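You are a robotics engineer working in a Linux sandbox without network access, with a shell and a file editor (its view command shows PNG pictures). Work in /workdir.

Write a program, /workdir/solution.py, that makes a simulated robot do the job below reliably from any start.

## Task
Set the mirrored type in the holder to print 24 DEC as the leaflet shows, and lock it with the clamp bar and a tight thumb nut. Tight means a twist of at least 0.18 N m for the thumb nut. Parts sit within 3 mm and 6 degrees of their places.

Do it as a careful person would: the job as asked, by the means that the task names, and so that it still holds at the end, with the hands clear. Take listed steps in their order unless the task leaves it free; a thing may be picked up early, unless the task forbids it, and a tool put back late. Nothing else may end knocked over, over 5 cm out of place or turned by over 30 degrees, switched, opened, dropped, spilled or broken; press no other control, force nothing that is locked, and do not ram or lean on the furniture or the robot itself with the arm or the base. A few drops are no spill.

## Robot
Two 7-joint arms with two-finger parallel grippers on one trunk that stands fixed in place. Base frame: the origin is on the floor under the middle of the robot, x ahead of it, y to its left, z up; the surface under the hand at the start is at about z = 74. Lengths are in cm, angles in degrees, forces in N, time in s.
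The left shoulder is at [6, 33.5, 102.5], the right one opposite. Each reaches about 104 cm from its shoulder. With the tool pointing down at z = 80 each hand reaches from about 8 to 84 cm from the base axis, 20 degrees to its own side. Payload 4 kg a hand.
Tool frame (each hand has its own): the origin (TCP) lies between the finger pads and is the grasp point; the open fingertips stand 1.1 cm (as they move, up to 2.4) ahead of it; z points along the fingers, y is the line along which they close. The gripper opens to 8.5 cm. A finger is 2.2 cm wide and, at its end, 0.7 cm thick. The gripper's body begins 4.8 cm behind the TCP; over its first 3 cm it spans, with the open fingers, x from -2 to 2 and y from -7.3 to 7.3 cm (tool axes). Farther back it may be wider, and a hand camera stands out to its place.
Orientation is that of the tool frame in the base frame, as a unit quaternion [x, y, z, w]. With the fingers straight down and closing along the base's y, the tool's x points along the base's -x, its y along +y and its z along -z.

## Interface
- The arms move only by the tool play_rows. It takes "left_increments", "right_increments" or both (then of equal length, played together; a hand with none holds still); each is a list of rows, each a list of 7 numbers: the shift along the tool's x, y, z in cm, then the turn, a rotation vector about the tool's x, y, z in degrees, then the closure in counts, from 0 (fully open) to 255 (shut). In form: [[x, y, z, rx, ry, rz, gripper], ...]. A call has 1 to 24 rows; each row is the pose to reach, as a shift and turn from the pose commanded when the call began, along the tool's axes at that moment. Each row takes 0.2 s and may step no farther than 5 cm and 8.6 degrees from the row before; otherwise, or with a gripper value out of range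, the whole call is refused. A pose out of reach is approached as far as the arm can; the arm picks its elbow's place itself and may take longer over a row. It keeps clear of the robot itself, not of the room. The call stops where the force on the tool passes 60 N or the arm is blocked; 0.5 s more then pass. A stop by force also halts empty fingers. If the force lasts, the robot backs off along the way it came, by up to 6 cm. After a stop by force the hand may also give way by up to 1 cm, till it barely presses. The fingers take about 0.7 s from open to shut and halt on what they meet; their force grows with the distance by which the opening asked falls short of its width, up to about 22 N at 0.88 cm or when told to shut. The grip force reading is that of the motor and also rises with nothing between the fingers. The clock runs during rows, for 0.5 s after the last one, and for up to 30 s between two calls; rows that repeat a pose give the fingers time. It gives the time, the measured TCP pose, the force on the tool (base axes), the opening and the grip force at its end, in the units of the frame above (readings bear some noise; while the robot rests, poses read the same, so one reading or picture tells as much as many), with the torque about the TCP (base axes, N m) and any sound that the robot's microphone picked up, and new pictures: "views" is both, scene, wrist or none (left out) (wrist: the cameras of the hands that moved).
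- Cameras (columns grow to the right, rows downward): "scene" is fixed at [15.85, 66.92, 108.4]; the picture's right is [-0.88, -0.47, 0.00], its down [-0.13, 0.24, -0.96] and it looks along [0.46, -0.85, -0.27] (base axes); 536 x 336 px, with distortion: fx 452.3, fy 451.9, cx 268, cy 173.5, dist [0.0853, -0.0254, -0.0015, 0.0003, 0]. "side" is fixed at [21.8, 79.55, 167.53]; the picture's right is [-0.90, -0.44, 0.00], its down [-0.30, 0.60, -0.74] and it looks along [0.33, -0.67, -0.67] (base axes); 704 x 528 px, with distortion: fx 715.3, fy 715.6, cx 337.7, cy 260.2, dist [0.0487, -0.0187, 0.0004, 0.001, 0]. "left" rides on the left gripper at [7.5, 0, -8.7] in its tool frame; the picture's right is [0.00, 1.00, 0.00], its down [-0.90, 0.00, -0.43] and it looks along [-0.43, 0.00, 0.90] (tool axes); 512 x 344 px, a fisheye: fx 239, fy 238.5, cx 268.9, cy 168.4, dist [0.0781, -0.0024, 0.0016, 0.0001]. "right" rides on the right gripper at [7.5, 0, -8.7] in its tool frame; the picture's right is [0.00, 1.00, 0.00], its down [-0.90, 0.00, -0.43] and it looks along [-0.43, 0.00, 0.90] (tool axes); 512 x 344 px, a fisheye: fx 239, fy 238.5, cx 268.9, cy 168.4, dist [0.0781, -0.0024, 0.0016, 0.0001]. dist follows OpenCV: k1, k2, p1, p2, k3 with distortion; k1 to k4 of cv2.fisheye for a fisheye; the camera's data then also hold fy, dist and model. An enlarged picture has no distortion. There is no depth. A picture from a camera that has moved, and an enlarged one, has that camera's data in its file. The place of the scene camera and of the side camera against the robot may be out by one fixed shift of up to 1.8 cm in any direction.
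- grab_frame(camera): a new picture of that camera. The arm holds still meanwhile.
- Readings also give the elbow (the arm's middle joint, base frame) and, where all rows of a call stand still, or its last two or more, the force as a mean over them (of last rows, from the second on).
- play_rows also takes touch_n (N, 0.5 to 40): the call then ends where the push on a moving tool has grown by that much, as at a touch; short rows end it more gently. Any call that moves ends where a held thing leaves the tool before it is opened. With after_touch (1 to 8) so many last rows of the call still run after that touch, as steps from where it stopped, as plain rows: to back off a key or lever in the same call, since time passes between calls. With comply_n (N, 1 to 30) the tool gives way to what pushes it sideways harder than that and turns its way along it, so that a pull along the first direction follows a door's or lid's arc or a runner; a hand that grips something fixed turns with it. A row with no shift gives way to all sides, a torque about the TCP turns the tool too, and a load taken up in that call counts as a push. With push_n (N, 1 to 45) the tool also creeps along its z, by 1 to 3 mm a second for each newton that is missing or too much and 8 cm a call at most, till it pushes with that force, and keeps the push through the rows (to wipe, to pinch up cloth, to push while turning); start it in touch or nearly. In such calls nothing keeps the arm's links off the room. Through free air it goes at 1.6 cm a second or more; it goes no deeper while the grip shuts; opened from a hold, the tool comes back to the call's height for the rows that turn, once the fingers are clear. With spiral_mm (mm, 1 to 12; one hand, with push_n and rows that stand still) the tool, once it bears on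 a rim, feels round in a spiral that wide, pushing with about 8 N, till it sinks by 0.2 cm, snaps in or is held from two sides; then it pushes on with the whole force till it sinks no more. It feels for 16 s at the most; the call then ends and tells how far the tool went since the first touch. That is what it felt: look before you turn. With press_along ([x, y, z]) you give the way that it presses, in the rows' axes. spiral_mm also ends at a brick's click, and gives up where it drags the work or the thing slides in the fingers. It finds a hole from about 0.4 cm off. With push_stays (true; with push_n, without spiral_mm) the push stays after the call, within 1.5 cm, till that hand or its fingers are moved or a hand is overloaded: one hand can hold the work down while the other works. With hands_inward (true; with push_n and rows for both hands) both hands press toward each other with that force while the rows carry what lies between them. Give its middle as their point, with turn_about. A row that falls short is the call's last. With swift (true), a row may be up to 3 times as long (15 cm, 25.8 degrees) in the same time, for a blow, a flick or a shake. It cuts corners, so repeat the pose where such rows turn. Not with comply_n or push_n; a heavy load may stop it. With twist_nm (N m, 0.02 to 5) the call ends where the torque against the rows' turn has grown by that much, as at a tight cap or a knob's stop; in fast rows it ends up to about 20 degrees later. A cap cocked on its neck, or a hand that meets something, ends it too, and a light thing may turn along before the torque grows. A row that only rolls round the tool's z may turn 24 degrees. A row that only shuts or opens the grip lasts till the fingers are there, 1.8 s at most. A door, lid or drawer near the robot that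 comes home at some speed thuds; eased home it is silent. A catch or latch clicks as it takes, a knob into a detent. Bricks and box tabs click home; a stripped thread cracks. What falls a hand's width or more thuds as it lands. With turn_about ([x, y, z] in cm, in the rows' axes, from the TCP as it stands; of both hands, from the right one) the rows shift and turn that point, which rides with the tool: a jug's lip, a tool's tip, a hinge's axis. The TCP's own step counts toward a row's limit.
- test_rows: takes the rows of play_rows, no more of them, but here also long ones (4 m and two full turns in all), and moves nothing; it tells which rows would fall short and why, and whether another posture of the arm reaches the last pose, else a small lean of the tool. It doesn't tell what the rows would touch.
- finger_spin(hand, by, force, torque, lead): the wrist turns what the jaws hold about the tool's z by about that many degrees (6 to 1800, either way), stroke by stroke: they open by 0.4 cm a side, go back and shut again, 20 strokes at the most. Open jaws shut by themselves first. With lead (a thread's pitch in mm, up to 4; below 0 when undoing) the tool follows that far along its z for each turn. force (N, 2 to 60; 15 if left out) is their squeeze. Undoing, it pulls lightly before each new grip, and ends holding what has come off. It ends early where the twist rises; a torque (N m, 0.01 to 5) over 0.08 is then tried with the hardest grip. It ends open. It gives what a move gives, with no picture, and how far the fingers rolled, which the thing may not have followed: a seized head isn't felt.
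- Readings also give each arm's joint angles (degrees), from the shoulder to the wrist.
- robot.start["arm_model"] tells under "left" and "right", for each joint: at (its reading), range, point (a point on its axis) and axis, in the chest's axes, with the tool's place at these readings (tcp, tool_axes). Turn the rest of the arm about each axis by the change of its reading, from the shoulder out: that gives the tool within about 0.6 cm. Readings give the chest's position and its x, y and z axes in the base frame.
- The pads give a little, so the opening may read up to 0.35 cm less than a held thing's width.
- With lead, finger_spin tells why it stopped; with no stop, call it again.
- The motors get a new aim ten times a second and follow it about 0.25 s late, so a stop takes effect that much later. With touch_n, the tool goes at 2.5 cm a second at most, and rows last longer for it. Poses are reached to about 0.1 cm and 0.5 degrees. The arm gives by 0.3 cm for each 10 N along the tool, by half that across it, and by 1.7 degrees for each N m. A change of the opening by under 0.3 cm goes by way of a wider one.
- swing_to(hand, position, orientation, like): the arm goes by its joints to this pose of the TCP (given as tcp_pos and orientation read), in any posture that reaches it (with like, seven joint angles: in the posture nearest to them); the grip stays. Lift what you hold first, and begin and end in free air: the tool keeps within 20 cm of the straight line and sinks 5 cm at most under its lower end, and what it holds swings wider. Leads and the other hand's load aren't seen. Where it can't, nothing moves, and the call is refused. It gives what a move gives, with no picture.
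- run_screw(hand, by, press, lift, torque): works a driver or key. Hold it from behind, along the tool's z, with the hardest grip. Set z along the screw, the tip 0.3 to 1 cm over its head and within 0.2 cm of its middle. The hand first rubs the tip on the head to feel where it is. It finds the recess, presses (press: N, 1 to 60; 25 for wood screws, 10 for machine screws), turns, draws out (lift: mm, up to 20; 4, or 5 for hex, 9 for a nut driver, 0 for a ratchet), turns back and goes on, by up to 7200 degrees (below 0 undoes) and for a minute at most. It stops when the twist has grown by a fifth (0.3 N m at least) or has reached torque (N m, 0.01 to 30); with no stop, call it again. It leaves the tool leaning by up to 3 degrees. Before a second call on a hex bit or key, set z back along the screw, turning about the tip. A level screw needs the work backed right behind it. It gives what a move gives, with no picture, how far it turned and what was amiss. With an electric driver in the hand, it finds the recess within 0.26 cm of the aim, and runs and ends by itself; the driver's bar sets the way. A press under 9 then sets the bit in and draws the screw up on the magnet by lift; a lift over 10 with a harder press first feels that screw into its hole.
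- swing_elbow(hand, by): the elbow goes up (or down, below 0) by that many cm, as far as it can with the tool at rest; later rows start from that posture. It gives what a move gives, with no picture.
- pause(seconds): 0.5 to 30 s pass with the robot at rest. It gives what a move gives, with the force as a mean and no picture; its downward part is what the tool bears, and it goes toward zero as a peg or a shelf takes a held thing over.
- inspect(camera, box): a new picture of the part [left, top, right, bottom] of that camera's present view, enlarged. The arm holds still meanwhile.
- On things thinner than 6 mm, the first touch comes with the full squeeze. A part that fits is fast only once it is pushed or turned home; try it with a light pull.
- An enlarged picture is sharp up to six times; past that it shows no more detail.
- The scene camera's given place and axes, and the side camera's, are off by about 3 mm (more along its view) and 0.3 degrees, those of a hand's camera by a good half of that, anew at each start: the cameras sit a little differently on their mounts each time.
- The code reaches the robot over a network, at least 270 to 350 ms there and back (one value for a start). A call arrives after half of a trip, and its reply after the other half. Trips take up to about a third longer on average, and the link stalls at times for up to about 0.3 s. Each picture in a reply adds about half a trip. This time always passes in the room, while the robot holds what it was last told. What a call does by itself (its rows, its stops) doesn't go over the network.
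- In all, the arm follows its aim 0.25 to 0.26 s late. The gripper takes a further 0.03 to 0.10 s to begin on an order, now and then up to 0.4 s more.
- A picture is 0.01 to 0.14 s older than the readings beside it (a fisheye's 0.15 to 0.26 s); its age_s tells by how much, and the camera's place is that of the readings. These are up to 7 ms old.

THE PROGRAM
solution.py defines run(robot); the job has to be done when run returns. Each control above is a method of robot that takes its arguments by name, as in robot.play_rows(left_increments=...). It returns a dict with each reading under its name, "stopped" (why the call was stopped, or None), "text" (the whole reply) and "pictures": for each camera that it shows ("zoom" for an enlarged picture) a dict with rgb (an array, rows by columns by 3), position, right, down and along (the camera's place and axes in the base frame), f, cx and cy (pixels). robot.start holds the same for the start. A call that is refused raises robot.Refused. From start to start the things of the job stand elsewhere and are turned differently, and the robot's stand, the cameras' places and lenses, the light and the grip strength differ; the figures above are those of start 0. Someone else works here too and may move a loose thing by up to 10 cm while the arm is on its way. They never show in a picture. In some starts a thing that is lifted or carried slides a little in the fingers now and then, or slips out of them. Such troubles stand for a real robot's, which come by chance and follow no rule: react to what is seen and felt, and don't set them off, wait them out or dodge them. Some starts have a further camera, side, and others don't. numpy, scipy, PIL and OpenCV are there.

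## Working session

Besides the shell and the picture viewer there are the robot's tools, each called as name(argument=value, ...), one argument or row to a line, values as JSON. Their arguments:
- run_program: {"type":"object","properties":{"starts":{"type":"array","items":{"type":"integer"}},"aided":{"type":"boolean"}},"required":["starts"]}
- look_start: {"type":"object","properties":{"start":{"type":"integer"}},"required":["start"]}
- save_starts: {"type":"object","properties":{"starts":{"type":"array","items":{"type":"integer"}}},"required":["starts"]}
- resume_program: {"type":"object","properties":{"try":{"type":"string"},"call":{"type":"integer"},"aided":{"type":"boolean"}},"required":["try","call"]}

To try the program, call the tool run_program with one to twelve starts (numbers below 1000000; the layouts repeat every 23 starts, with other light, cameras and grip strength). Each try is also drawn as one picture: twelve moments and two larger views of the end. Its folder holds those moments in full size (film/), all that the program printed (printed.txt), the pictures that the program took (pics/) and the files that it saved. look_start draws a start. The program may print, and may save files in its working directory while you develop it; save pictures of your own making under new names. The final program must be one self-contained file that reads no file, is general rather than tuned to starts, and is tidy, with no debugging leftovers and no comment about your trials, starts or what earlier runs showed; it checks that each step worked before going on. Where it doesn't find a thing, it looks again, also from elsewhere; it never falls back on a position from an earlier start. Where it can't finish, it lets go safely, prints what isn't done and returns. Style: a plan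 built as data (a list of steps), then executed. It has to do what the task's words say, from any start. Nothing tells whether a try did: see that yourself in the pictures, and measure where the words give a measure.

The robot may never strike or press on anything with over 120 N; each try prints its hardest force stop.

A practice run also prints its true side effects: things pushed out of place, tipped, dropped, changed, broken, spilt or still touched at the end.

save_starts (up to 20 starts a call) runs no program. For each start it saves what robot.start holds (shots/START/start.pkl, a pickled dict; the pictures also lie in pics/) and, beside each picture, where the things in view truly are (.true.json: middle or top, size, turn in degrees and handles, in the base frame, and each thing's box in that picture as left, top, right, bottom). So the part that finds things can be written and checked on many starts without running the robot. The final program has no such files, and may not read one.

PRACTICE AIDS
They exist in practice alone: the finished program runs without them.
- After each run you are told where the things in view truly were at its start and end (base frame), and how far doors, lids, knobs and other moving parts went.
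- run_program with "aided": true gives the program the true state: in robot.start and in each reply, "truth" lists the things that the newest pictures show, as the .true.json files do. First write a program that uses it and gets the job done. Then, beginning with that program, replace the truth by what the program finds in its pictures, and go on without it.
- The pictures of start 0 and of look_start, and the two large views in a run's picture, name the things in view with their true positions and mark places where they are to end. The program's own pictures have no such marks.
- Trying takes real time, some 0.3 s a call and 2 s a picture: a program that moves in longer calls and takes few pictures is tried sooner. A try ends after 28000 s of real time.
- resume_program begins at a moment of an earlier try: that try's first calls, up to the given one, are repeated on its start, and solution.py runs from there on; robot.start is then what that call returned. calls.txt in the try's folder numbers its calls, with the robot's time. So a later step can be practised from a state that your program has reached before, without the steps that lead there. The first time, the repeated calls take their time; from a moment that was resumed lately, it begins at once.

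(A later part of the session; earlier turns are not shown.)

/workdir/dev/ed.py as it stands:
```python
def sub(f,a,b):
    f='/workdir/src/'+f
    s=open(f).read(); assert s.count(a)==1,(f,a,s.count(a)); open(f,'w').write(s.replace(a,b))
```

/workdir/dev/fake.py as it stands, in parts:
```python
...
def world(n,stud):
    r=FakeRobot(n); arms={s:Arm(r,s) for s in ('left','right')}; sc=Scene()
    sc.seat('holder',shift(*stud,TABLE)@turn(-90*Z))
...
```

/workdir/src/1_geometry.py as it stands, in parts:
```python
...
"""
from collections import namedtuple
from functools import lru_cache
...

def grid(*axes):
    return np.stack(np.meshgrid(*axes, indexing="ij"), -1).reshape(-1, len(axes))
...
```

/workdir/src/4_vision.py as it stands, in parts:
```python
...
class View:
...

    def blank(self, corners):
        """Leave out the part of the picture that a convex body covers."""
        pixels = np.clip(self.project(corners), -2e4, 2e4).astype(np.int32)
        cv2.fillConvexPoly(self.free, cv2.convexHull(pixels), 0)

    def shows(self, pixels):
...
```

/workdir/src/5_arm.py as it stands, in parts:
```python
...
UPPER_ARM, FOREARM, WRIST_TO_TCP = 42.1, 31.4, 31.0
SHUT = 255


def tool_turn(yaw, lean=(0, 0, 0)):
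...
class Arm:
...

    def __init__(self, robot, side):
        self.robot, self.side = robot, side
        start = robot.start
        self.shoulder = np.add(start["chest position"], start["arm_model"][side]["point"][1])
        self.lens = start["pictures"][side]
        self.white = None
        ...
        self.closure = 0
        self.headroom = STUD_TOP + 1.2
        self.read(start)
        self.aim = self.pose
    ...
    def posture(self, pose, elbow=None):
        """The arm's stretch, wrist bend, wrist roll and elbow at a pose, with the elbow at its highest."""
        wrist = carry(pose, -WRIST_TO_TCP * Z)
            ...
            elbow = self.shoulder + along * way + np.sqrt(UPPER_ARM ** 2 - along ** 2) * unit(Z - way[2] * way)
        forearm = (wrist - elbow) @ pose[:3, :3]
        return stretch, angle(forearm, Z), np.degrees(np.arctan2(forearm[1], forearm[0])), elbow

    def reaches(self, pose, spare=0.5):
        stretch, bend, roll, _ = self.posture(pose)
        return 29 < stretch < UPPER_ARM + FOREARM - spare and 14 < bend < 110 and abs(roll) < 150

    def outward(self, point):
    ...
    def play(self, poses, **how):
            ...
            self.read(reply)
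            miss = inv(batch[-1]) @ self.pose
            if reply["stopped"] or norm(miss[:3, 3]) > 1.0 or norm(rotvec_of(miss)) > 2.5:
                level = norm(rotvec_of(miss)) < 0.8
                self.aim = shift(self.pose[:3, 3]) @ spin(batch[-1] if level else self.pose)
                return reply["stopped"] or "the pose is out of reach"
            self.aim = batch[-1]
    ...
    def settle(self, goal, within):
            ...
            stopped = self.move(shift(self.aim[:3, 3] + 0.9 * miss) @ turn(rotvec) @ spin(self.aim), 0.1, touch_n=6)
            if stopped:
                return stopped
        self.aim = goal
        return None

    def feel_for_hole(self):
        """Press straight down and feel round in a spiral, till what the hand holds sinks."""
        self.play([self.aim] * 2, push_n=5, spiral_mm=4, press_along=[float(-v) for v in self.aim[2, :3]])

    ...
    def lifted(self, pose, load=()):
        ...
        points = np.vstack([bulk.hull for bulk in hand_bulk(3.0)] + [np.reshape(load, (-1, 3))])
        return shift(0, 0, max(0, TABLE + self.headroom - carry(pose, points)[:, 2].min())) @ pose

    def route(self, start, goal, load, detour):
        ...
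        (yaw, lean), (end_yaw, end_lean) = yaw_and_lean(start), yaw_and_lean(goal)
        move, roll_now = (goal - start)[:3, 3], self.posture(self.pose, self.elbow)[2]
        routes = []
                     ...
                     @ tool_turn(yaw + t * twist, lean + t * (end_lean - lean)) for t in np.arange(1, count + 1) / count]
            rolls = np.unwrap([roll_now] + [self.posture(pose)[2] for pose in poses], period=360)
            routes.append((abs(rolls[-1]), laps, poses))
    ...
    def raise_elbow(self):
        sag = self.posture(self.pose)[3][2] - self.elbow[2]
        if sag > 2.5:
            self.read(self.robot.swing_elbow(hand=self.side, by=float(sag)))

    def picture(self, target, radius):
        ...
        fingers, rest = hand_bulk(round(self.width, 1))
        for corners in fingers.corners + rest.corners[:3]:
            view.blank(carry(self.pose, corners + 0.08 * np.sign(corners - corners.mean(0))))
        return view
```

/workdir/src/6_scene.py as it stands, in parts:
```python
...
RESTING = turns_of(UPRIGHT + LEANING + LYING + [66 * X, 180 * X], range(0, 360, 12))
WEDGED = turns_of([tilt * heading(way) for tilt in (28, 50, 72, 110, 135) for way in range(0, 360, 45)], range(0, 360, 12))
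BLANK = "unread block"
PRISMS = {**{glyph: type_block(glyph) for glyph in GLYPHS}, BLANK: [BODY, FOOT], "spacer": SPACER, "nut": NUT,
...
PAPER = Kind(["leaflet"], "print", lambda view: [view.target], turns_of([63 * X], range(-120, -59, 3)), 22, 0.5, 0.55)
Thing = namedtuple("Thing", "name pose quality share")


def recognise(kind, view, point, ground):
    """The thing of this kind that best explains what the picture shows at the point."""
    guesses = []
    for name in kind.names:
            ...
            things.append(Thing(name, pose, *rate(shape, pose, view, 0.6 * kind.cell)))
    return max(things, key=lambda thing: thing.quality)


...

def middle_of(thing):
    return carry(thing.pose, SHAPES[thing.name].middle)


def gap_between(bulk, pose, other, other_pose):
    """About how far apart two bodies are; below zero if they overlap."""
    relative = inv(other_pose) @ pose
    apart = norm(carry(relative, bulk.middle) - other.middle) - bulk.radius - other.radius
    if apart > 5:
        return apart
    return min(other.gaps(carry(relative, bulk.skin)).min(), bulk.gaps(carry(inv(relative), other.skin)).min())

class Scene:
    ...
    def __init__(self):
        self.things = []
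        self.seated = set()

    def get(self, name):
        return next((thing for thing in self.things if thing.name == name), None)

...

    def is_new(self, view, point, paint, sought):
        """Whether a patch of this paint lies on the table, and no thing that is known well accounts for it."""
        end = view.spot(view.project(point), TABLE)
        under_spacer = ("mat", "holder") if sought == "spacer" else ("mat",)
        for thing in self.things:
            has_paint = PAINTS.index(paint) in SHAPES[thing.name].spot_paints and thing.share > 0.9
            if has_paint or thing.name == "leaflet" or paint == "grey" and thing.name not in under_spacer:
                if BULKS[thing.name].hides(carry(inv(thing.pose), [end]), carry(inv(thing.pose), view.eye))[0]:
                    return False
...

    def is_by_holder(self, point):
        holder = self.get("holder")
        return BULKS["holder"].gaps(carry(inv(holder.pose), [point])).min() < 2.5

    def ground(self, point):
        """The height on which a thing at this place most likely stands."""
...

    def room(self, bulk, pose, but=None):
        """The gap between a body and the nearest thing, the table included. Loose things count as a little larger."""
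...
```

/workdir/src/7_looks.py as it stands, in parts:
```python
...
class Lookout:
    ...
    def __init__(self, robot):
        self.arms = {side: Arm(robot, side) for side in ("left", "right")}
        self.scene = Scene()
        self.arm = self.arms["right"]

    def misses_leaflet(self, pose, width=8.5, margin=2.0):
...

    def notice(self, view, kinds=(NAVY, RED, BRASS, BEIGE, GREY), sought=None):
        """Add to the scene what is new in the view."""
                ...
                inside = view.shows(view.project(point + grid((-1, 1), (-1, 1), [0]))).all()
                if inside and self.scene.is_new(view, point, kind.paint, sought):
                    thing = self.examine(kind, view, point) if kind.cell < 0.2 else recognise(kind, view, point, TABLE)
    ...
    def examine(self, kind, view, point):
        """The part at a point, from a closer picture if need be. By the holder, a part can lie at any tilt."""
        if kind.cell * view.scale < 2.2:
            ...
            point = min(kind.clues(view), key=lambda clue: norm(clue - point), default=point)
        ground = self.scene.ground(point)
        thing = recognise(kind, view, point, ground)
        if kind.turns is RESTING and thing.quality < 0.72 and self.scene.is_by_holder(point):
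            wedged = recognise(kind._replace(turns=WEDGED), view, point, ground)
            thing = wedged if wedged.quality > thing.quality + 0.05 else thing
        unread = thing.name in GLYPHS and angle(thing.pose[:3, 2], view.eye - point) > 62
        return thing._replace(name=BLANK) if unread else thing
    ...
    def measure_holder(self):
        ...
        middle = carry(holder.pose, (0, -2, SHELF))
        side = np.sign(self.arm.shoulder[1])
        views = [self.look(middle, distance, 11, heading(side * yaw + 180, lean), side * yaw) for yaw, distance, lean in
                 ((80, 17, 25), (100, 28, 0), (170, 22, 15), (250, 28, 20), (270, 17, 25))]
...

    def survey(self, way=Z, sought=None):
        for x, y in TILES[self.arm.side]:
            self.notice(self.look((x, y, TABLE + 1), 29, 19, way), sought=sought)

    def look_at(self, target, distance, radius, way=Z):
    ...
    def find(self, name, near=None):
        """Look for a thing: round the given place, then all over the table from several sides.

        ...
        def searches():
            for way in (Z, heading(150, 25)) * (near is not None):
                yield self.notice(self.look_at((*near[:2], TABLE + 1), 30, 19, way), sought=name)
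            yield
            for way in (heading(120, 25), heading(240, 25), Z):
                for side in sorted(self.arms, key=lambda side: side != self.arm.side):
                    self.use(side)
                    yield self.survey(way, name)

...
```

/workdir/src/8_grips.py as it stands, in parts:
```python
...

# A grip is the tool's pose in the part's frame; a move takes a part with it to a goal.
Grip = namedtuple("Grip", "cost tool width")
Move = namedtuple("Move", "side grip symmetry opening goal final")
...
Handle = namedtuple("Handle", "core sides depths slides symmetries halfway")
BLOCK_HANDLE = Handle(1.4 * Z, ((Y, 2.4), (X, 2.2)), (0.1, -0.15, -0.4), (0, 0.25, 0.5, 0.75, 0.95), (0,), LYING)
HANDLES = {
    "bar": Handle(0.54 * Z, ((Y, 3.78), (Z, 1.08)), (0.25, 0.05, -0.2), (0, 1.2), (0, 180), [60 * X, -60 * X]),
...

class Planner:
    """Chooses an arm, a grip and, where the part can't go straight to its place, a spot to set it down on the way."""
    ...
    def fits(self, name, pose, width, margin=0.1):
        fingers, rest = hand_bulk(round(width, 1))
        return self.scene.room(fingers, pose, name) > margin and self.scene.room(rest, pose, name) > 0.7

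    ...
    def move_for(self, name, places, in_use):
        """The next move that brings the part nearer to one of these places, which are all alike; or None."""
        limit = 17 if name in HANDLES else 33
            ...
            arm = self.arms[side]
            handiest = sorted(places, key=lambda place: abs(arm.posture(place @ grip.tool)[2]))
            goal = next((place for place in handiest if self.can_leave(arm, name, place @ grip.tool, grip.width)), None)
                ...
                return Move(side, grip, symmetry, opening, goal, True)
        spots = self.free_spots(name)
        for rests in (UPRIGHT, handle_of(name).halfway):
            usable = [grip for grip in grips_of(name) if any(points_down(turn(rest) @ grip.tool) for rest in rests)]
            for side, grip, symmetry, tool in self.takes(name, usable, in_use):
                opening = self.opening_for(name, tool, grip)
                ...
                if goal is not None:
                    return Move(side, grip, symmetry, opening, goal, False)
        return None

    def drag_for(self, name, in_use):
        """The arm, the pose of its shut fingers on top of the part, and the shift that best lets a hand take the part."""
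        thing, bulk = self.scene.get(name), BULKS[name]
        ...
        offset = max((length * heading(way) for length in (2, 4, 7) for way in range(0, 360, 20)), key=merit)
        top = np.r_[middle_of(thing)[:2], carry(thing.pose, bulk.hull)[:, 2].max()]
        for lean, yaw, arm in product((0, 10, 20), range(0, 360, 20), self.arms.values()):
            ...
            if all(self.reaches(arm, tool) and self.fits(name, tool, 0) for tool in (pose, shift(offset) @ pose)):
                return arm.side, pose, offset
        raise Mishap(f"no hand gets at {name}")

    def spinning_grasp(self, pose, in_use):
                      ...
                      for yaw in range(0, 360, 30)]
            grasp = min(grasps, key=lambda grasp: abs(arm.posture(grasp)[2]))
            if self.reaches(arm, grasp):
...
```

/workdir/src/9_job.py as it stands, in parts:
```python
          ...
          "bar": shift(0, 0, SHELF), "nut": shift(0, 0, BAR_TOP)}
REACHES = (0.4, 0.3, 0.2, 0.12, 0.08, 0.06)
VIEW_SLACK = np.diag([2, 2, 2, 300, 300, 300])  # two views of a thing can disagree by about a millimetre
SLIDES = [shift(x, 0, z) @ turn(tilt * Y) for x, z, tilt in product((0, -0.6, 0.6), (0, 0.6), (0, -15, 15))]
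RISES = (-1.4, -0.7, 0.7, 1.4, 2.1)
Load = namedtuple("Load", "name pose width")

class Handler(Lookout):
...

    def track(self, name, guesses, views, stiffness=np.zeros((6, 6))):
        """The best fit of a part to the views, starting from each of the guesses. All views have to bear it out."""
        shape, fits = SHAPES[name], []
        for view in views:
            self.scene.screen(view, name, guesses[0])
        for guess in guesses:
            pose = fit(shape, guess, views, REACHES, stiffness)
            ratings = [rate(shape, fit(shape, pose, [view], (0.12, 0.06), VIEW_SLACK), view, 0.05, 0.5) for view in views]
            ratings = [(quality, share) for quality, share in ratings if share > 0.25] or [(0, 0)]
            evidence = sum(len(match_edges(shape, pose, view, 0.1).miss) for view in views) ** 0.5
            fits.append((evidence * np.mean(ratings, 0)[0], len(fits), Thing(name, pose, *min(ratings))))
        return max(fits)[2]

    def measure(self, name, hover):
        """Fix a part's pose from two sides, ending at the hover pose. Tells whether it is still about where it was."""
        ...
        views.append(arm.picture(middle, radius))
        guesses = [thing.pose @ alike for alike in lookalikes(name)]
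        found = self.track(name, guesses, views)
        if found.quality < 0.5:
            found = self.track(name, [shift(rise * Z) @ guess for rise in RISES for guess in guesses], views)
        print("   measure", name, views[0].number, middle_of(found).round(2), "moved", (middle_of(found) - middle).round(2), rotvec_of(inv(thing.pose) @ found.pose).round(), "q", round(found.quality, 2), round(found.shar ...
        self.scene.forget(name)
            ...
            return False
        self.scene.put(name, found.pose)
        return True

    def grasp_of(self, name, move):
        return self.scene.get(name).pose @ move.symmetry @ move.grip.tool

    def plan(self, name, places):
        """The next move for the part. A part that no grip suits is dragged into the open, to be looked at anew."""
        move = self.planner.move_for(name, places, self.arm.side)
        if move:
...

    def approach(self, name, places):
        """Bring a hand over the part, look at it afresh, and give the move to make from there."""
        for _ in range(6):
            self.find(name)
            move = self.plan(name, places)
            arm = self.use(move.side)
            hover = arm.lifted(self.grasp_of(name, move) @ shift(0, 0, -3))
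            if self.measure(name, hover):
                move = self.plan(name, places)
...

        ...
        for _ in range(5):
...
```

View /workdir/tmp/a.png

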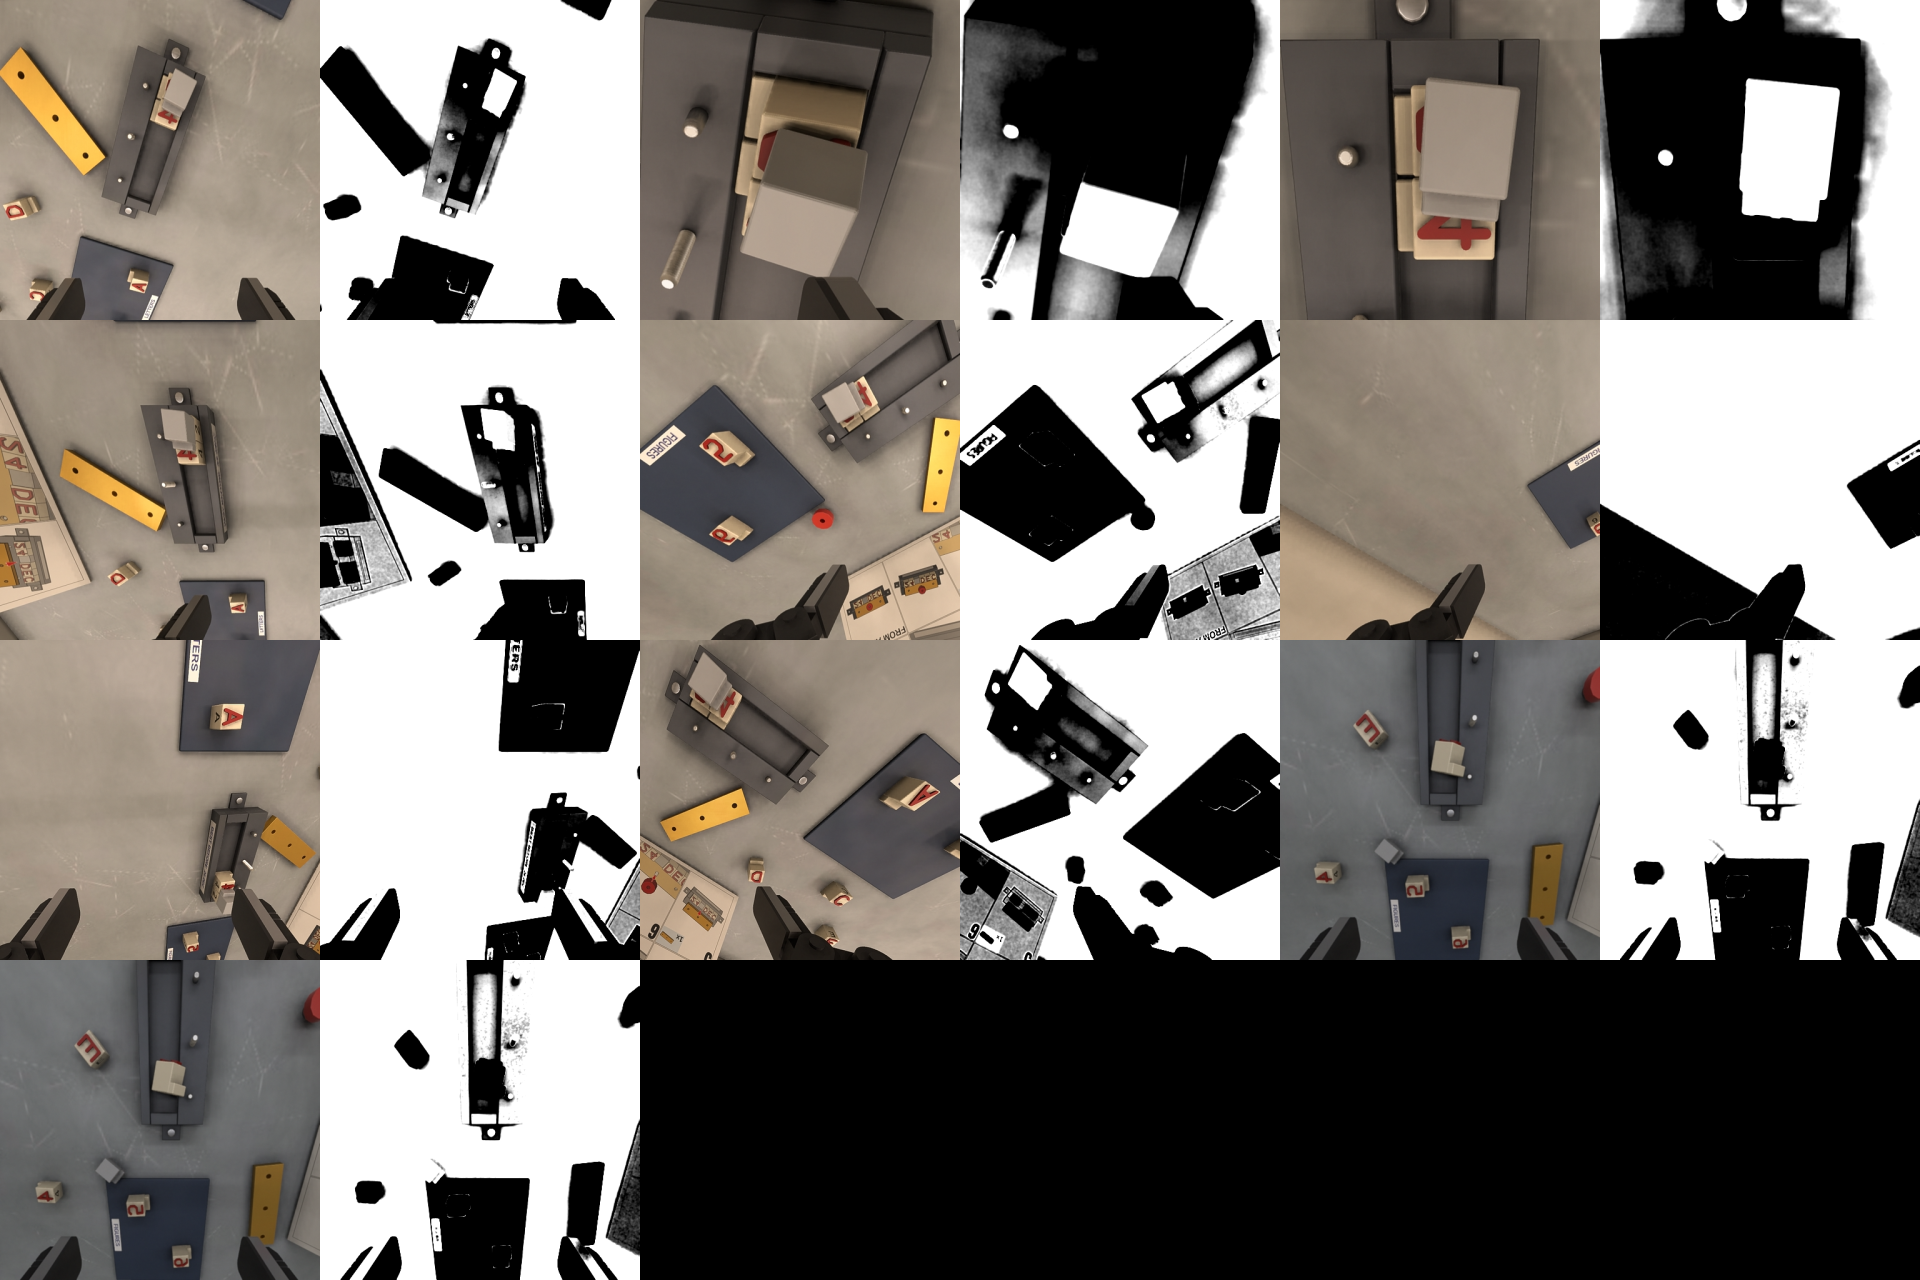

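```bash
cd /workdir; cp -r src tmp/src_023; cd dev; python - <<'EOF'
from ed import sub
# ---------------- vision
f='4_vision.py'
sub(f,'''    def blank(self, corners):
        """Leave out the part of the picture that a convex body covers."""
        pixels = np.clip(self.project(corners), -2e4, 2e4).astype(np.int32)
        cv2.fillConvexPoly(self.free, cv2.convexHull(pixels), 0)
''','''    def cover(self, bodies):
        """The mask of what convex bodies, each given by its corners, cover in the picture."""
        mask = np.zeros_like(self.free)
        for corners in bodies:
            cv2.fillConvexPoly(mask, cv2.convexHull(np.clip(self.project(corners), -2e4, 2e4).astype(np.int32)), 1)
        return mask
''')
# ---------------- arm
f='5_arm.py'
sub(f,'''SHUT = 255
''','''SHUT = 255
Posture = namedtuple("Posture", "stretch bend fold roll elbow")
''')
sub(f,'''    def __init__(self, robot, side):
        self.robot, self.side = robot, side
        start = robot.start
        self.shoulder = np.add(start["chest position"], start["arm_model"][side]["point"][1])
''','''    def __init__(self, robot, side, scene):
        self.robot, self.side, self.scene = robot, side, scene
        start = robot.start
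        self.shoulder = np.add(start["chest position"], start["arm_model"][side]["point"][1])
        self.sign = np.sign(self.shoulder[1])
        self.parking = shift(42, 38 * self.sign, 100) @ tool_turn(90 * self.sign)
        self.missed = deque(maxlen=2)
''')
sub(f,'''        self.headroom = STUD_TOP + 1.2
''','')
sub(f,'''        """The arm's stretch, wrist bend, wrist roll and elbow at a pose, with the elbow at its highest."""''','''        """The arm at a pose, with the elbow at its highest. The fold is the tool's bend back toward the shoulder."""''')
sub(f,'''        forearm = (wrist - elbow) @ pose[:3, :3]
        return stretch, angle(forearm, Z), np.degrees(np.arctan2(forearm[1], forearm[0])), elbow

    def reaches(self, pose, spare=0.5):
        stretch, bend, roll, _ = self.posture(pose)
        return 29 < stretch < UPPER_ARM + FOREARM - spare and 14 < bend < 110 and abs(roll) < 150
''','''        forearm, way = unit(wrist - elbow) @ pose[:3, :3], way @ pose[:3, :3]
        fold = 90 - angle(forearm * (forearm @ way) - way, Z)
        return Posture(stretch, angle(forearm, Z), fold, np.degrees(np.arctan2(forearm[1], forearm[0])), elbow)

    def reaches(self, pose, spare=0.5):
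        if any(is_near(pose, missed, 4, 20) for missed in self.missed):
            return False
        stretch, bend, fold, roll, _ = self.posture(pose)
        return 29 < stretch < UPPER_ARM + FOREARM - spare and bend < 110 and fold > 12 and abs(roll) < 150
''')
sub(f,"max(0, TABLE + self.headroom - carry(pose, points)[:, 2].min())","max(0, self.scene.ceiling() - carry(pose, points)[:, 2].min())")
sub(f,"self.posture(self.pose, self.elbow)[2]","self.posture(self.pose, self.elbow).roll")
sub(f,"[self.posture(pose)[2] for pose in poses]","[self.posture(pose).roll for pose in poses]")
sub(f,'''        sag = self.posture(self.pose)[3][2] - self.elbow[2]
        if sag > 2.5:
            self.read(self.robot.swing_elbow(hand=self.side, by=float(sag)))
''','''        sag = self.posture(self.pose).elbow[2] - self.elbow[2]
        if sag > 2.5:
            self.read(self.robot.swing_elbow(hand=self.side, by=min(float(sag), 30)))

    def unwind(self):
        """Rise, and go by the joints to the parking pose, in a posture like that of the start."""
        self.move(shift(0, 0, max(0, TABLE + 26 - self.aim[2, 3])) @ self.aim, 0.5, touch_n=20)
        self.read(self.robot.swing_to(hand=self.side, position=self.parking[:3, 3].tolist(),
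                                      orientation=Rotation.from_matrix(self.parking[:3, :3]).as_quat().tolist(),
                                      like=list(self.robot.start[self.side + "_joint angles"])))
        self.aim = self.pose
''')
sub(f,'''        for corners in fingers.corners + rest.corners[:3]:
            view.blank(carry(self.pose, corners + 0.08 * np.sign(corners - corners.mean(0))))
''','''        view.free = 1 - view.cover(carry(self.pose, corners + 0.08 * np.sign(corners - corners.mean(0)))
                                   for corners in fingers.corners + rest.corners[:3])
''')
sub(f,'''            miss = inv(batch[-1]) @ self.pose
            if reply["stopped"] or norm(miss[:3, 3]) > 1.0 or norm(rotvec_of(miss)) > 2.5:
                level = norm(rotvec_of(miss)) < 0.8
''','''            if reply["stopped"] or not is_near(self.pose, batch[-1], 1.0, 2.5):
                level = is_near(self.pose, batch[-1], np.inf, 0.8)
''')
f='1_geometry.py'
sub(f,"from collections import namedtuple","from collections import deque, namedtuple")
sub(f,'''def grid(*axes):''','''def is_near(pose, other, distance, degrees):
    return norm((pose - other)[:3, 3]) < distance and norm(rotvec_of(pose @ inv(other))) < degrees


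def grid(*axes):''')
# ---------------- scene
f='6_scene.py'
sub(f,'''WEDGED = turns_of([tilt * heading(way) for tilt in (28, 50, 72, 110, 135) for way in range(0, 360, 45)], range(0, 360, 12))
''','''ALL_ROUND = [heading(137.5 * k, np.degrees(np.arccos(z))) for k, z in enumerate(np.linspace(-0.995, 0.995, 200))]
ANY_TILT = turns_of([swing(way, Z) for way in ALL_ROUND], range(0, 360, 15))
BAR_TILTS = turns_of([rotvec_of(turn(pitch * Y) @ turn(roll * X))
                      for pitch, roll in product(span(24, 8), range(-60, 91, 30))], range(0, 180, 5))
''')
sub(f,'''def recognise(kind, view, point, ground):
    """The thing of this kind that best explains what the picture shows at the point."""
''','''def candidates(kind, view, point, ground):
    """A few things of this kind that may explain what the picture shows at the point."""
''')
sub(f,'''    return max(things, key=lambda thing: thing.quality)
''','''    return things


def recognise(kind, view, point, ground):
    return max(candidates(kind, view, point, ground), key=lambda thing: thing.quality)


def hunt(name, view, point):
    """Poses that a part may have near the line of sight to the point, if it lies at any tilt on other things."""
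    turns, spread, cell = (BAR_TILTS, 4.0, 0.25) if name == "bar" else (ANY_TILT, 1.2, 0.15)
    kind = Kind([name], PRISMS[name][0].paint, None, turns, spread, cell, 0)
    return [thing.pose for height in (0, 1.5, 3, 4.5) for thing in candidates(kind, view, point, TABLE + height)]
''')
sub(f,'''def middle_of(thing):
    return carry(thing.pose, SHAPES[thing.name].middle)
''','''def middle_of(thing):
    return carry(thing.pose, SHAPES[thing.name].middle)


def corners_of(thing):
    return carry(thing.pose, BULKS[thing.name].hull)


def has_paint(thing, paint):
    return any(prism.paint == paint for prism in PRISMS[thing.name])
''')
sub(f,'''        self.seated = set()

''','''        self.seated = set()
        self.in_doubt = False

''')
sub(f,'''    def is_new(self, view, point, paint, sought):''','''    def is_new(self, view, point, paint):''')
sub(f,'''        under_spacer = ("mat", "holder") if sought == "spacer" else ("mat",)
        for thing in self.things:
            has_paint = PAINTS.index(paint) in SHAPES[thing.name].spot_paints and thing.share > 0.9
            if has_paint or thing.name == "leaflet" or paint == "grey" and thing.name not in under_spacer:
''','''        for thing in self.things:
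            if (has_paint(thing, paint) and thing.share > 0.9 or thing.name == "leaflet"
                    or paint == "grey" and thing.name != "mat"):
''')
sub(f,'''    def is_by_holder(self, point):
        holder = self.get("holder")
        return BULKS["holder"].gaps(carry(inv(holder.pose), [point])).min() < 2.5

''','''    def strays(self, view, name):
        """Where over the holder the part's paint shows most, apart from the things that are known; if it does."""
        paint, holder = PRISMS[name][0].paint, self.get("holder").pose
        heat = view.paints[PAINTS.index(paint)] * view.free
        heat = heat * (1 - view.cover(corners_of(thing) for thing in self.things if has_paint(thing, paint)))
        if paint == "grey":
            heat = heat * ramp(view.tones[..., 0], -0.6, 0.3)
        region = ((-8, 8), (-5.5, 1.8), (0, SHELF)) if paint == "grey" else ((-11, 11), (-8, 4), (0, 7))
        _, most, _, pixel = cv2.minMaxLoc(blur(heat * view.cover([carry(holder, grid(*region))]), 0.6 * view.scale))
        return [view.spot(np.array(pixel), TABLE + 3)] if most > 0.25 else []

    def ceiling(self):
        """The height at which a hand clears all but the leaflet. A part that is in doubt may lie on top of the type."""
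        tops = [corners_of(thing)[:, 2].max() for thing in self.things if thing.name != "leaflet"]
        return max(tops + [TABLE + (9 if self.in_doubt else STUD_TOP)]) + 1.2

''')
sub(f,'''    def room(self, bulk, pose, but=None):''','''    def track(self, name, guesses, views, stiffness=np.zeros((6, 6))):
        """The best fit of a part to the views, starting from each of the guesses. All views have to bear it out."""
        shape, fits = SHAPES[name], []
        for view in views:
            self.screen(view, name, guesses[0])
        for guess in guesses:
            pose = fit(shape, guess, views, REACHES, stiffness)
            ratings = [rate(shape, fit(shape, pose, [view], (0.12, 0.06), VIEW_SLACK), view, 0.05, 0.5) for view in views]
            ratings = [(quality, share) for quality, share in ratings if share > 0.25] or [(0, 0)]
            evidence = sum(len(match_edges(shape, pose, view, 0.1).miss) for view in views) ** 0.5
            fits.append((evidence * np.mean(ratings, 0)[0], len(fits), Thing(name, pose, *min(ratings))))
        return max(fits)[2]

    def room(self, bulk, pose, but=None):''')
sub(f,'''Thing = namedtuple("Thing", "name pose quality share")
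''','''Thing = namedtuple("Thing", "name pose quality share")
REACHES = (0.4, 0.3, 0.2, 0.12, 0.08, 0.06)
VIEW_SLACK = np.diag([2, 2, 2, 300, 300, 300])  # two views of a thing can disagree by about a millimetre
''')
# ---------------- looks
f='7_looks.py'
sub(f,'''        self.arms = {side: Arm(robot, side) for side in ("left", "right")}
        self.scene = Scene()
''','''        self.scene = Scene()
        self.arms = {side: Arm(robot, side, self.scene) for side in ("left", "right")}
''')
sub(f,'''        if stopped:
            raise Mishap(f"the {arm.side} arm stopped on its way: {stopped}")
        arm.raise_elbow()

    def park(self, arm):
        side = np.sign(arm.shoulder[1])
        self.travel(arm, shift(42, 38 * side, 100) @ tool_turn(90 * side))
''','''        if stopped == OUT_OF_REACH:
            arm.missed.append(goal)
            arm.unwind()
        if stopped:
            raise Mishap(f"the {arm.side} arm stopped on its way: {stopped}")
        arm.raise_elbow()

    def park(self, arm):
        self.travel(arm, arm.parking)
''')
sub('5_arm.py','''or "the pose is out of reach"''','''or OUT_OF_REACH''')
sub('5_arm.py','''SHUT = 255
''','''SHUT = 255
OUT_OF_REACH = "the pose is out of reach"
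''')
sub(f,"def notice(self, view, kinds=(NAVY, RED, BRASS, BEIGE, GREY), sought=None):","def notice(self, view, kinds=(NAVY, RED, BRASS, BEIGE, GREY)):")
sub(f,"self.scene.is_new(view, point, kind.paint, sought)","self.scene.is_new(view, point, kind.paint)")
sub(f,'''from a closer picture if need be. By the holder, a part can lie at any tilt."""''','''from a closer picture if need be."""''')
sub(f,'''        ground = self.scene.ground(point)
        thing = recognise(kind, view, point, ground)
        if kind.turns is RESTING and thing.quality < 0.72 and self.scene.is_by_holder(point):
            wedged = recognise(kind._replace(turns=WEDGED), view, point, ground)
            thing = wedged if wedged.quality > thing.quality + 0.05 else thing
''','''        thing = recognise(kind, view, point, self.scene.ground(point))
''')
sub(f,'''        side = np.sign(self.arm.shoulder[1])
''','''        side = self.arm.sign
''')
sub(f,'''    def survey(self, way=Z, sought=None):
        for x, y in TILES[self.arm.side]:
            self.notice(self.look((x, y, TABLE + 1), 29, 19, way), sought=sought)
''','''    def survey(self, way=Z):
        for x, y in TILES[self.arm.side]:
            self.notice(self.look((x, y, TABLE + 1), 29, 19, way))

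    def search_holder(self, name):
        """Look from three sides for a part that has fallen on the holder."""
        middle = carry(self.scene.get("holder").pose, (0, -2, SHELF))
        views = [self.look(middle, 25, 11, way) for way in (Z, heading(135, 35), heading(225, 35))]
        guesses = [pose for view in views for point in self.scene.strays(view, name) for pose in hunt(name, view, point)]
        found = guesses and self.scene.track(name, guesses, views)
        if found: print("   on holder", name, views[0].number, middle_of(found).round(1), found.pose[2, :3].round(2), round(found.quality, 2), round(found.share, 2))  # DEV
        if found and found.quality > 0.5:
            self.scene.put(name, found.pose)
''')
sub(f,'''"""Look for a thing: round the given place, then all over the table from several sides.''','''"""Look for a part: round the given place, on the holder, then all over the table from several sides.''')
sub(f,'''                yield self.notice(self.look_at((*near[:2], TABLE + 1), 30, 19, way), sought=name)
            yield
''','''                yield self.notice(self.look_at((*near[:2], TABLE + 1), 30, 19, way))
            yield
            yield self.search_holder(name)
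''')
sub(f,"yield self.survey(way, name)","yield self.survey(way)")
# ---------------- grips
f='8_grips.py'
sub(f,'''Grip = namedtuple("Grip", "cost tool width")''','''Grip = namedtuple("Grip", "cost tool width slack", defaults=(0.45,))''')
sub(f,'''# A grip is the tool's pose in the part's frame; a move takes a part with it to a goal.''','''# A grip is the tool's pose in the part's frame; a move takes a part with it to a goal, or drags it if its opening is 0.''')
sub(f,'''BLOCK_HANDLE = Handle(1.4 * Z, ((Y, 2.4), (X, 2.2)), (0.1, -0.15, -0.4), (0, 0.25, 0.5, 0.75, 0.95), (0,), LYING)''',
'''BLOCK_HANDLE = Handle(1.4 * Z, ((Y, 2.4), (X, 2.2)), (0.1, -0.15, -0.4), (0, 0.25, 0.5, 0.75, 0.95), (0,),
                      [-22 * X, 22 * X, 22 * Y, -22 * Y] + LYING[:3])''')
sub(f,'''class Planner:''','''def rough_grips(name, pose):
    """Upright pinches of a part as it lies, whatever its tilt: it turns between the fingers as they close."""
    hull, core, grips = BULKS[name].hull, carry(pose, handle_of(name).core), []
    for yaw, (shallow, depth) in product(range(0, 360, 10), enumerate((0.3, -0.1, -0.5, -0.9))):
        tool = inv(pose) @ shift(core) @ tool_turn(yaw)
        across = carry(inv(tool), hull)[:, 1]
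        width, skew = np.ptp(across), np.degrees(np.arccos(abs(tool[:3, 1]).max().clip(0, 1)))
        if width < 6:
            tool = tool @ shift(0, across.min() + width / 2, depth - tip_ahead(min(width, 3)))
            grips.append(Grip(12 * shallow + skew, tool, width, width - 0.9))
    return grips


class Planner:''')
sub(f,"self.scene.room(rest, pose, name) > 0.7","self.scene.room(rest, pose, name) > 0.45")
sub(f,"abs(arm.posture(place @ grip.tool)[2])","abs(arm.posture(place @ grip.tool).roll)")
sub(f,"abs(arm.posture(grasp)[2])","abs(arm.posture(grasp).roll)")
sub(f,'''which are all alike; or None."""''','''which are all alike."""''')
sub(f,'''        spots = self.free_spots(name)
        for rests in (UPRIGHT, handle_of(name).halfway):
            usable = [grip for grip in grips_of(name) if any(points_down(turn(rest) @ grip.tool) for rest in rests)]
''','''        spots, pose = self.free_spots(name), self.scene.get(name).pose
        for grips, rests in ((grips_of(name), UPRIGHT), (grips_of(name), handle_of(name).halfway),
                             (rough_grips(name, pose), [rotvec_of(pose)])):
            usable = [grip for grip in grips if any(points_down(turn(rest) @ grip.tool) for rest in rests)]
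''')
sub(f,'''                    return Move(side, grip, symmetry, opening, goal, False)
        return None
''','''                    return Move(side, grip, symmetry, opening, goal, False)
        return self.drag_for(name, in_use)
''')
sub(f,'''        """The arm, the pose of its shut fingers on top of the part, and the shift that best lets a hand take the part."""''','''        """With shut fingers on top of the part, the drag that best lets a hand take it afterwards."""''')
sub(f,"carry(thing.pose, bulk.hull)[:, 2].max()]","corners_of(thing)[:, 2].max()]")
sub(f,'''                return arm.side, pose, offset
''','''                return Move(arm.side, Grip(0, inv(thing.pose) @ pose, 0), np.eye(4), 0, shift(offset) @ thing.pose, False)
''')
# ---------------- job
f='9_job.py'
s=open('/workdir/src/'+f).read()
a=s.index('    def track(self'); b=s.index('    def measure(self'); s=s[:a]+s[b:]
a=s.index('    def plan(self'); b=s.index('    def approach(self'); s=s[:a]+s[b:]
s=s.replace('self.track(','self.scene.track(').replace('self.plan(name, places)','self.planner.move_for(name, places, self.arm.side)')
open('/workdir/src/'+f,'w').write(s)
sub(f,'''REACHES = (0.4, 0.3, 0.2, 0.12, 0.08, 0.06)
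VIEW_SLACK = np.diag([2, 2, 2, 300, 300, 300])  # two views of a thing can disagree by about a millimetre
''','')
sub(f,'''RISES = (-1.4, -0.7, 0.7, 1.4, 2.1)
''','')
sub(f,'''        guesses = [thing.pose @ alike for alike in lookalikes(name)]
        found = self.scene.track(name, guesses, views)
        if found.quality < 0.5:
            found = self.scene.track(name, [shift(rise * Z) @ guess for rise in RISES for guess in guesses], views)
''','''        found = self.scene.track(name, [thing.pose @ alike for alike in lookalikes(name)], views)
        if found.quality < 0.65:
            print("   poor", round(found.quality, 2))  # DEV
            found = self.scene.track(name, [found.pose] + hunt(name, views[0], middle), views)
            found = self.scene.track(name, [found.pose @ alike for alike in lookalikes(name)], views)
''')
sub(f,'''        self.scene.put(name, found.pose)
        return True
''','''        self.scene.put(name, found.pose)
        self.scene.in_doubt = False
        return True
''')
sub(f,'''                miss = inv(hover) @ arm.lifted(self.grasp_of(name, move) @ shift(0, 0, -3))
                if move.side == arm.side and norm(miss[:3, 3]) < 3 and norm(rotvec_of(miss)) < 35:
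''','''                if move.side == arm.side and is_near(hover, self.hover_for(name, move), 3, 35):
''')
sub(f,'''            hover = arm.lifted(self.grasp_of(name, move) @ shift(0, 0, -3))
''','''            hover = self.hover_for(name, move)
''')
sub(f,'''    def approach(self, name, places):''','''    def hover_for(self, name, move):
        return self.arm.lifted(self.grasp_of(name, move) @ shift(0, 0, -3))

    def approach(self, name, places):''')
sub(f,"if not -0.45 < arm.width - move.grip.width < 0.3:","if not -move.grip.slack < arm.width - move.grip.width < 0.3:")
sub(f,"@ planned, move.grip.width)","@ planned, min(move.grip.width, arm.width + 0.45))")
sub(f,'''    def fetch(self, name, places):''','''    def drag(self, name, move):
        """Press on a part that has no room for the fingers, and draw it into the open."""
        arm, offset = self.arm, (move.goal - self.scene.get(name).pose)[:3, 3]
        arm.shut()
        if arm.move(shift(0, 0, -1.5) @ self.grasp_of(name, move), 0.25, touch_n=5):
            arm.move(shift(offset) @ arm.aim, 0.3, push_n=14)
        print("   drag", name, offset.round(1), (arm.pose - self.grasp_of(name, move))[:3, 3].round(2), arm.force)  # DEV
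        self.scene.put(name, move.goal)
        self.rise()
        arm.open_to(8.5)

    def advance(self, name, places):
        """Make the next move with a part, and give it. After a final one the part is in the hand."""
        move = self.approach(name, places)
        if not move.opening:
            self.drag(name, move)
            return move
        self.pick(name, move)
        if not move.final:
            self.set_down(move.goal)
        return move

    def fetch(self, name, places):''')
sub(f,'''        for _ in range(5):
            move = self.approach(name, places)
            self.pick(name, move)
            if move.final:
                return move.goal
            self.set_down(move.goal)
''','''        for _ in range(6):
            move = self.advance(name, places)
            if move.final:
                return move.goal
''')
sub(f,'''            move = self.approach(other, [])
            self.pick(other, move)
            self.set_down(move.goal)
''','''            self.advance(other, [])
''')
sub(f,'''            if found.quality < 0.4 or name in GLYPHS and not bears_glyph(name, found.pose, views):
                self.scene.forget(name)
            elif miss < (0.55 if name in self.scene.seated else 0.33):
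''','''            seated = name in self.scene.seated
            if seated and found.share < 0.35:
                continue
            if found.quality < 0.4 or name in GLYPHS and not seated and not bears_glyph(name, found.pose, views):
                self.scene.forget(name)
            elif miss < (0.55 if seated else 0.33):
''')
sub(f,'''        for arm in self.arms.values():
            arm.headroom = STUD_TOP + 3.0
''','')
sub(f,'''        self.let_go()
        if name in PLACES:
            spot = middle_of(self.scene.get(name)) if self.scene.get(name) else self.arm.pose[:3, 3]
            self.scene.clear(spot, 8)
            self.notice(self.look_at((*spot[:2], TABLE + 1), 30, 19))
            for names in (["bar"], ROW):
                if "bar" not in self.scene.seated:
                    self.review(names)
            self.find(name, spot)
''','''        self.let_go()
        if name in PLACES:
            spot = middle_of(self.scene.get(name)) if self.scene.get(name) else self.arm.pose[:3, 3]
            self.scene.clear(spot, 8)
            self.scene.in_doubt = True
            self.find(name, spot)
            for names in (["bar"], ROW):
                if "bar" not in self.scene.seated:
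                    self.review(names)
''')
sub(f,"self.look((50, 0.45 * self.arm.shoulder[1], TABLE), 30, 19)","self.look((50, 15 * self.arm.sign, TABLE), 30, 19)")
sub(f,"np.round(arm.posture(grasp)[:3]))  # DEV","np.round(arm.posture(grasp)[:4]), round(move.grip.slack, 1))  # DEV")
EOF
sed -i "s/arms={s:Arm(r,s) for s in ('left','right')}; sc=Scene()/sc=Scene(); arms={s:Arm(r,s,sc) for s in ('left','right')}/" fake.py; cd ..; dev/build.sh dev/run1.py; python -m pyflakes solution.py 2>&1 | head; grep -n "posture(" src/*.py | cut -c1-160
```

```text
python3.13: No module named pyflakes
src/5_arm.py:54:    def posture(self, pose, elbow=None):
src/5_arm.py:68:        stretch, bend, fold, roll, _ = self.posture(pose)
src/5_arm.py:130:        move, roll_now = (goal - start)[:3, 3], self.posture(self.pose, self.elbow).roll
src/5_arm.py:137:            rolls = np.unwrap([roll_now] + [self.posture(pose).roll for pose in poses], period=360)
src/5_arm.py:142:        sag = self.posture(self.pose).elbow[2] - self.elbow[2]
src/8_grips.py:136:            handiest = sorted(places, key=lambda place: abs(arm.posture(place @ grip.tool).roll))
src/8_grips.py:180:            grasp = min(grasps, key=lambda grasp: abs(arm.posture(grasp).roll))
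src/9_job.py:73:        print("   pick", name, move.side, "final" if move.final else "stage", "tool", move.grip.tool[:3, 3].round(2), "lean", round(angle(move.g
```

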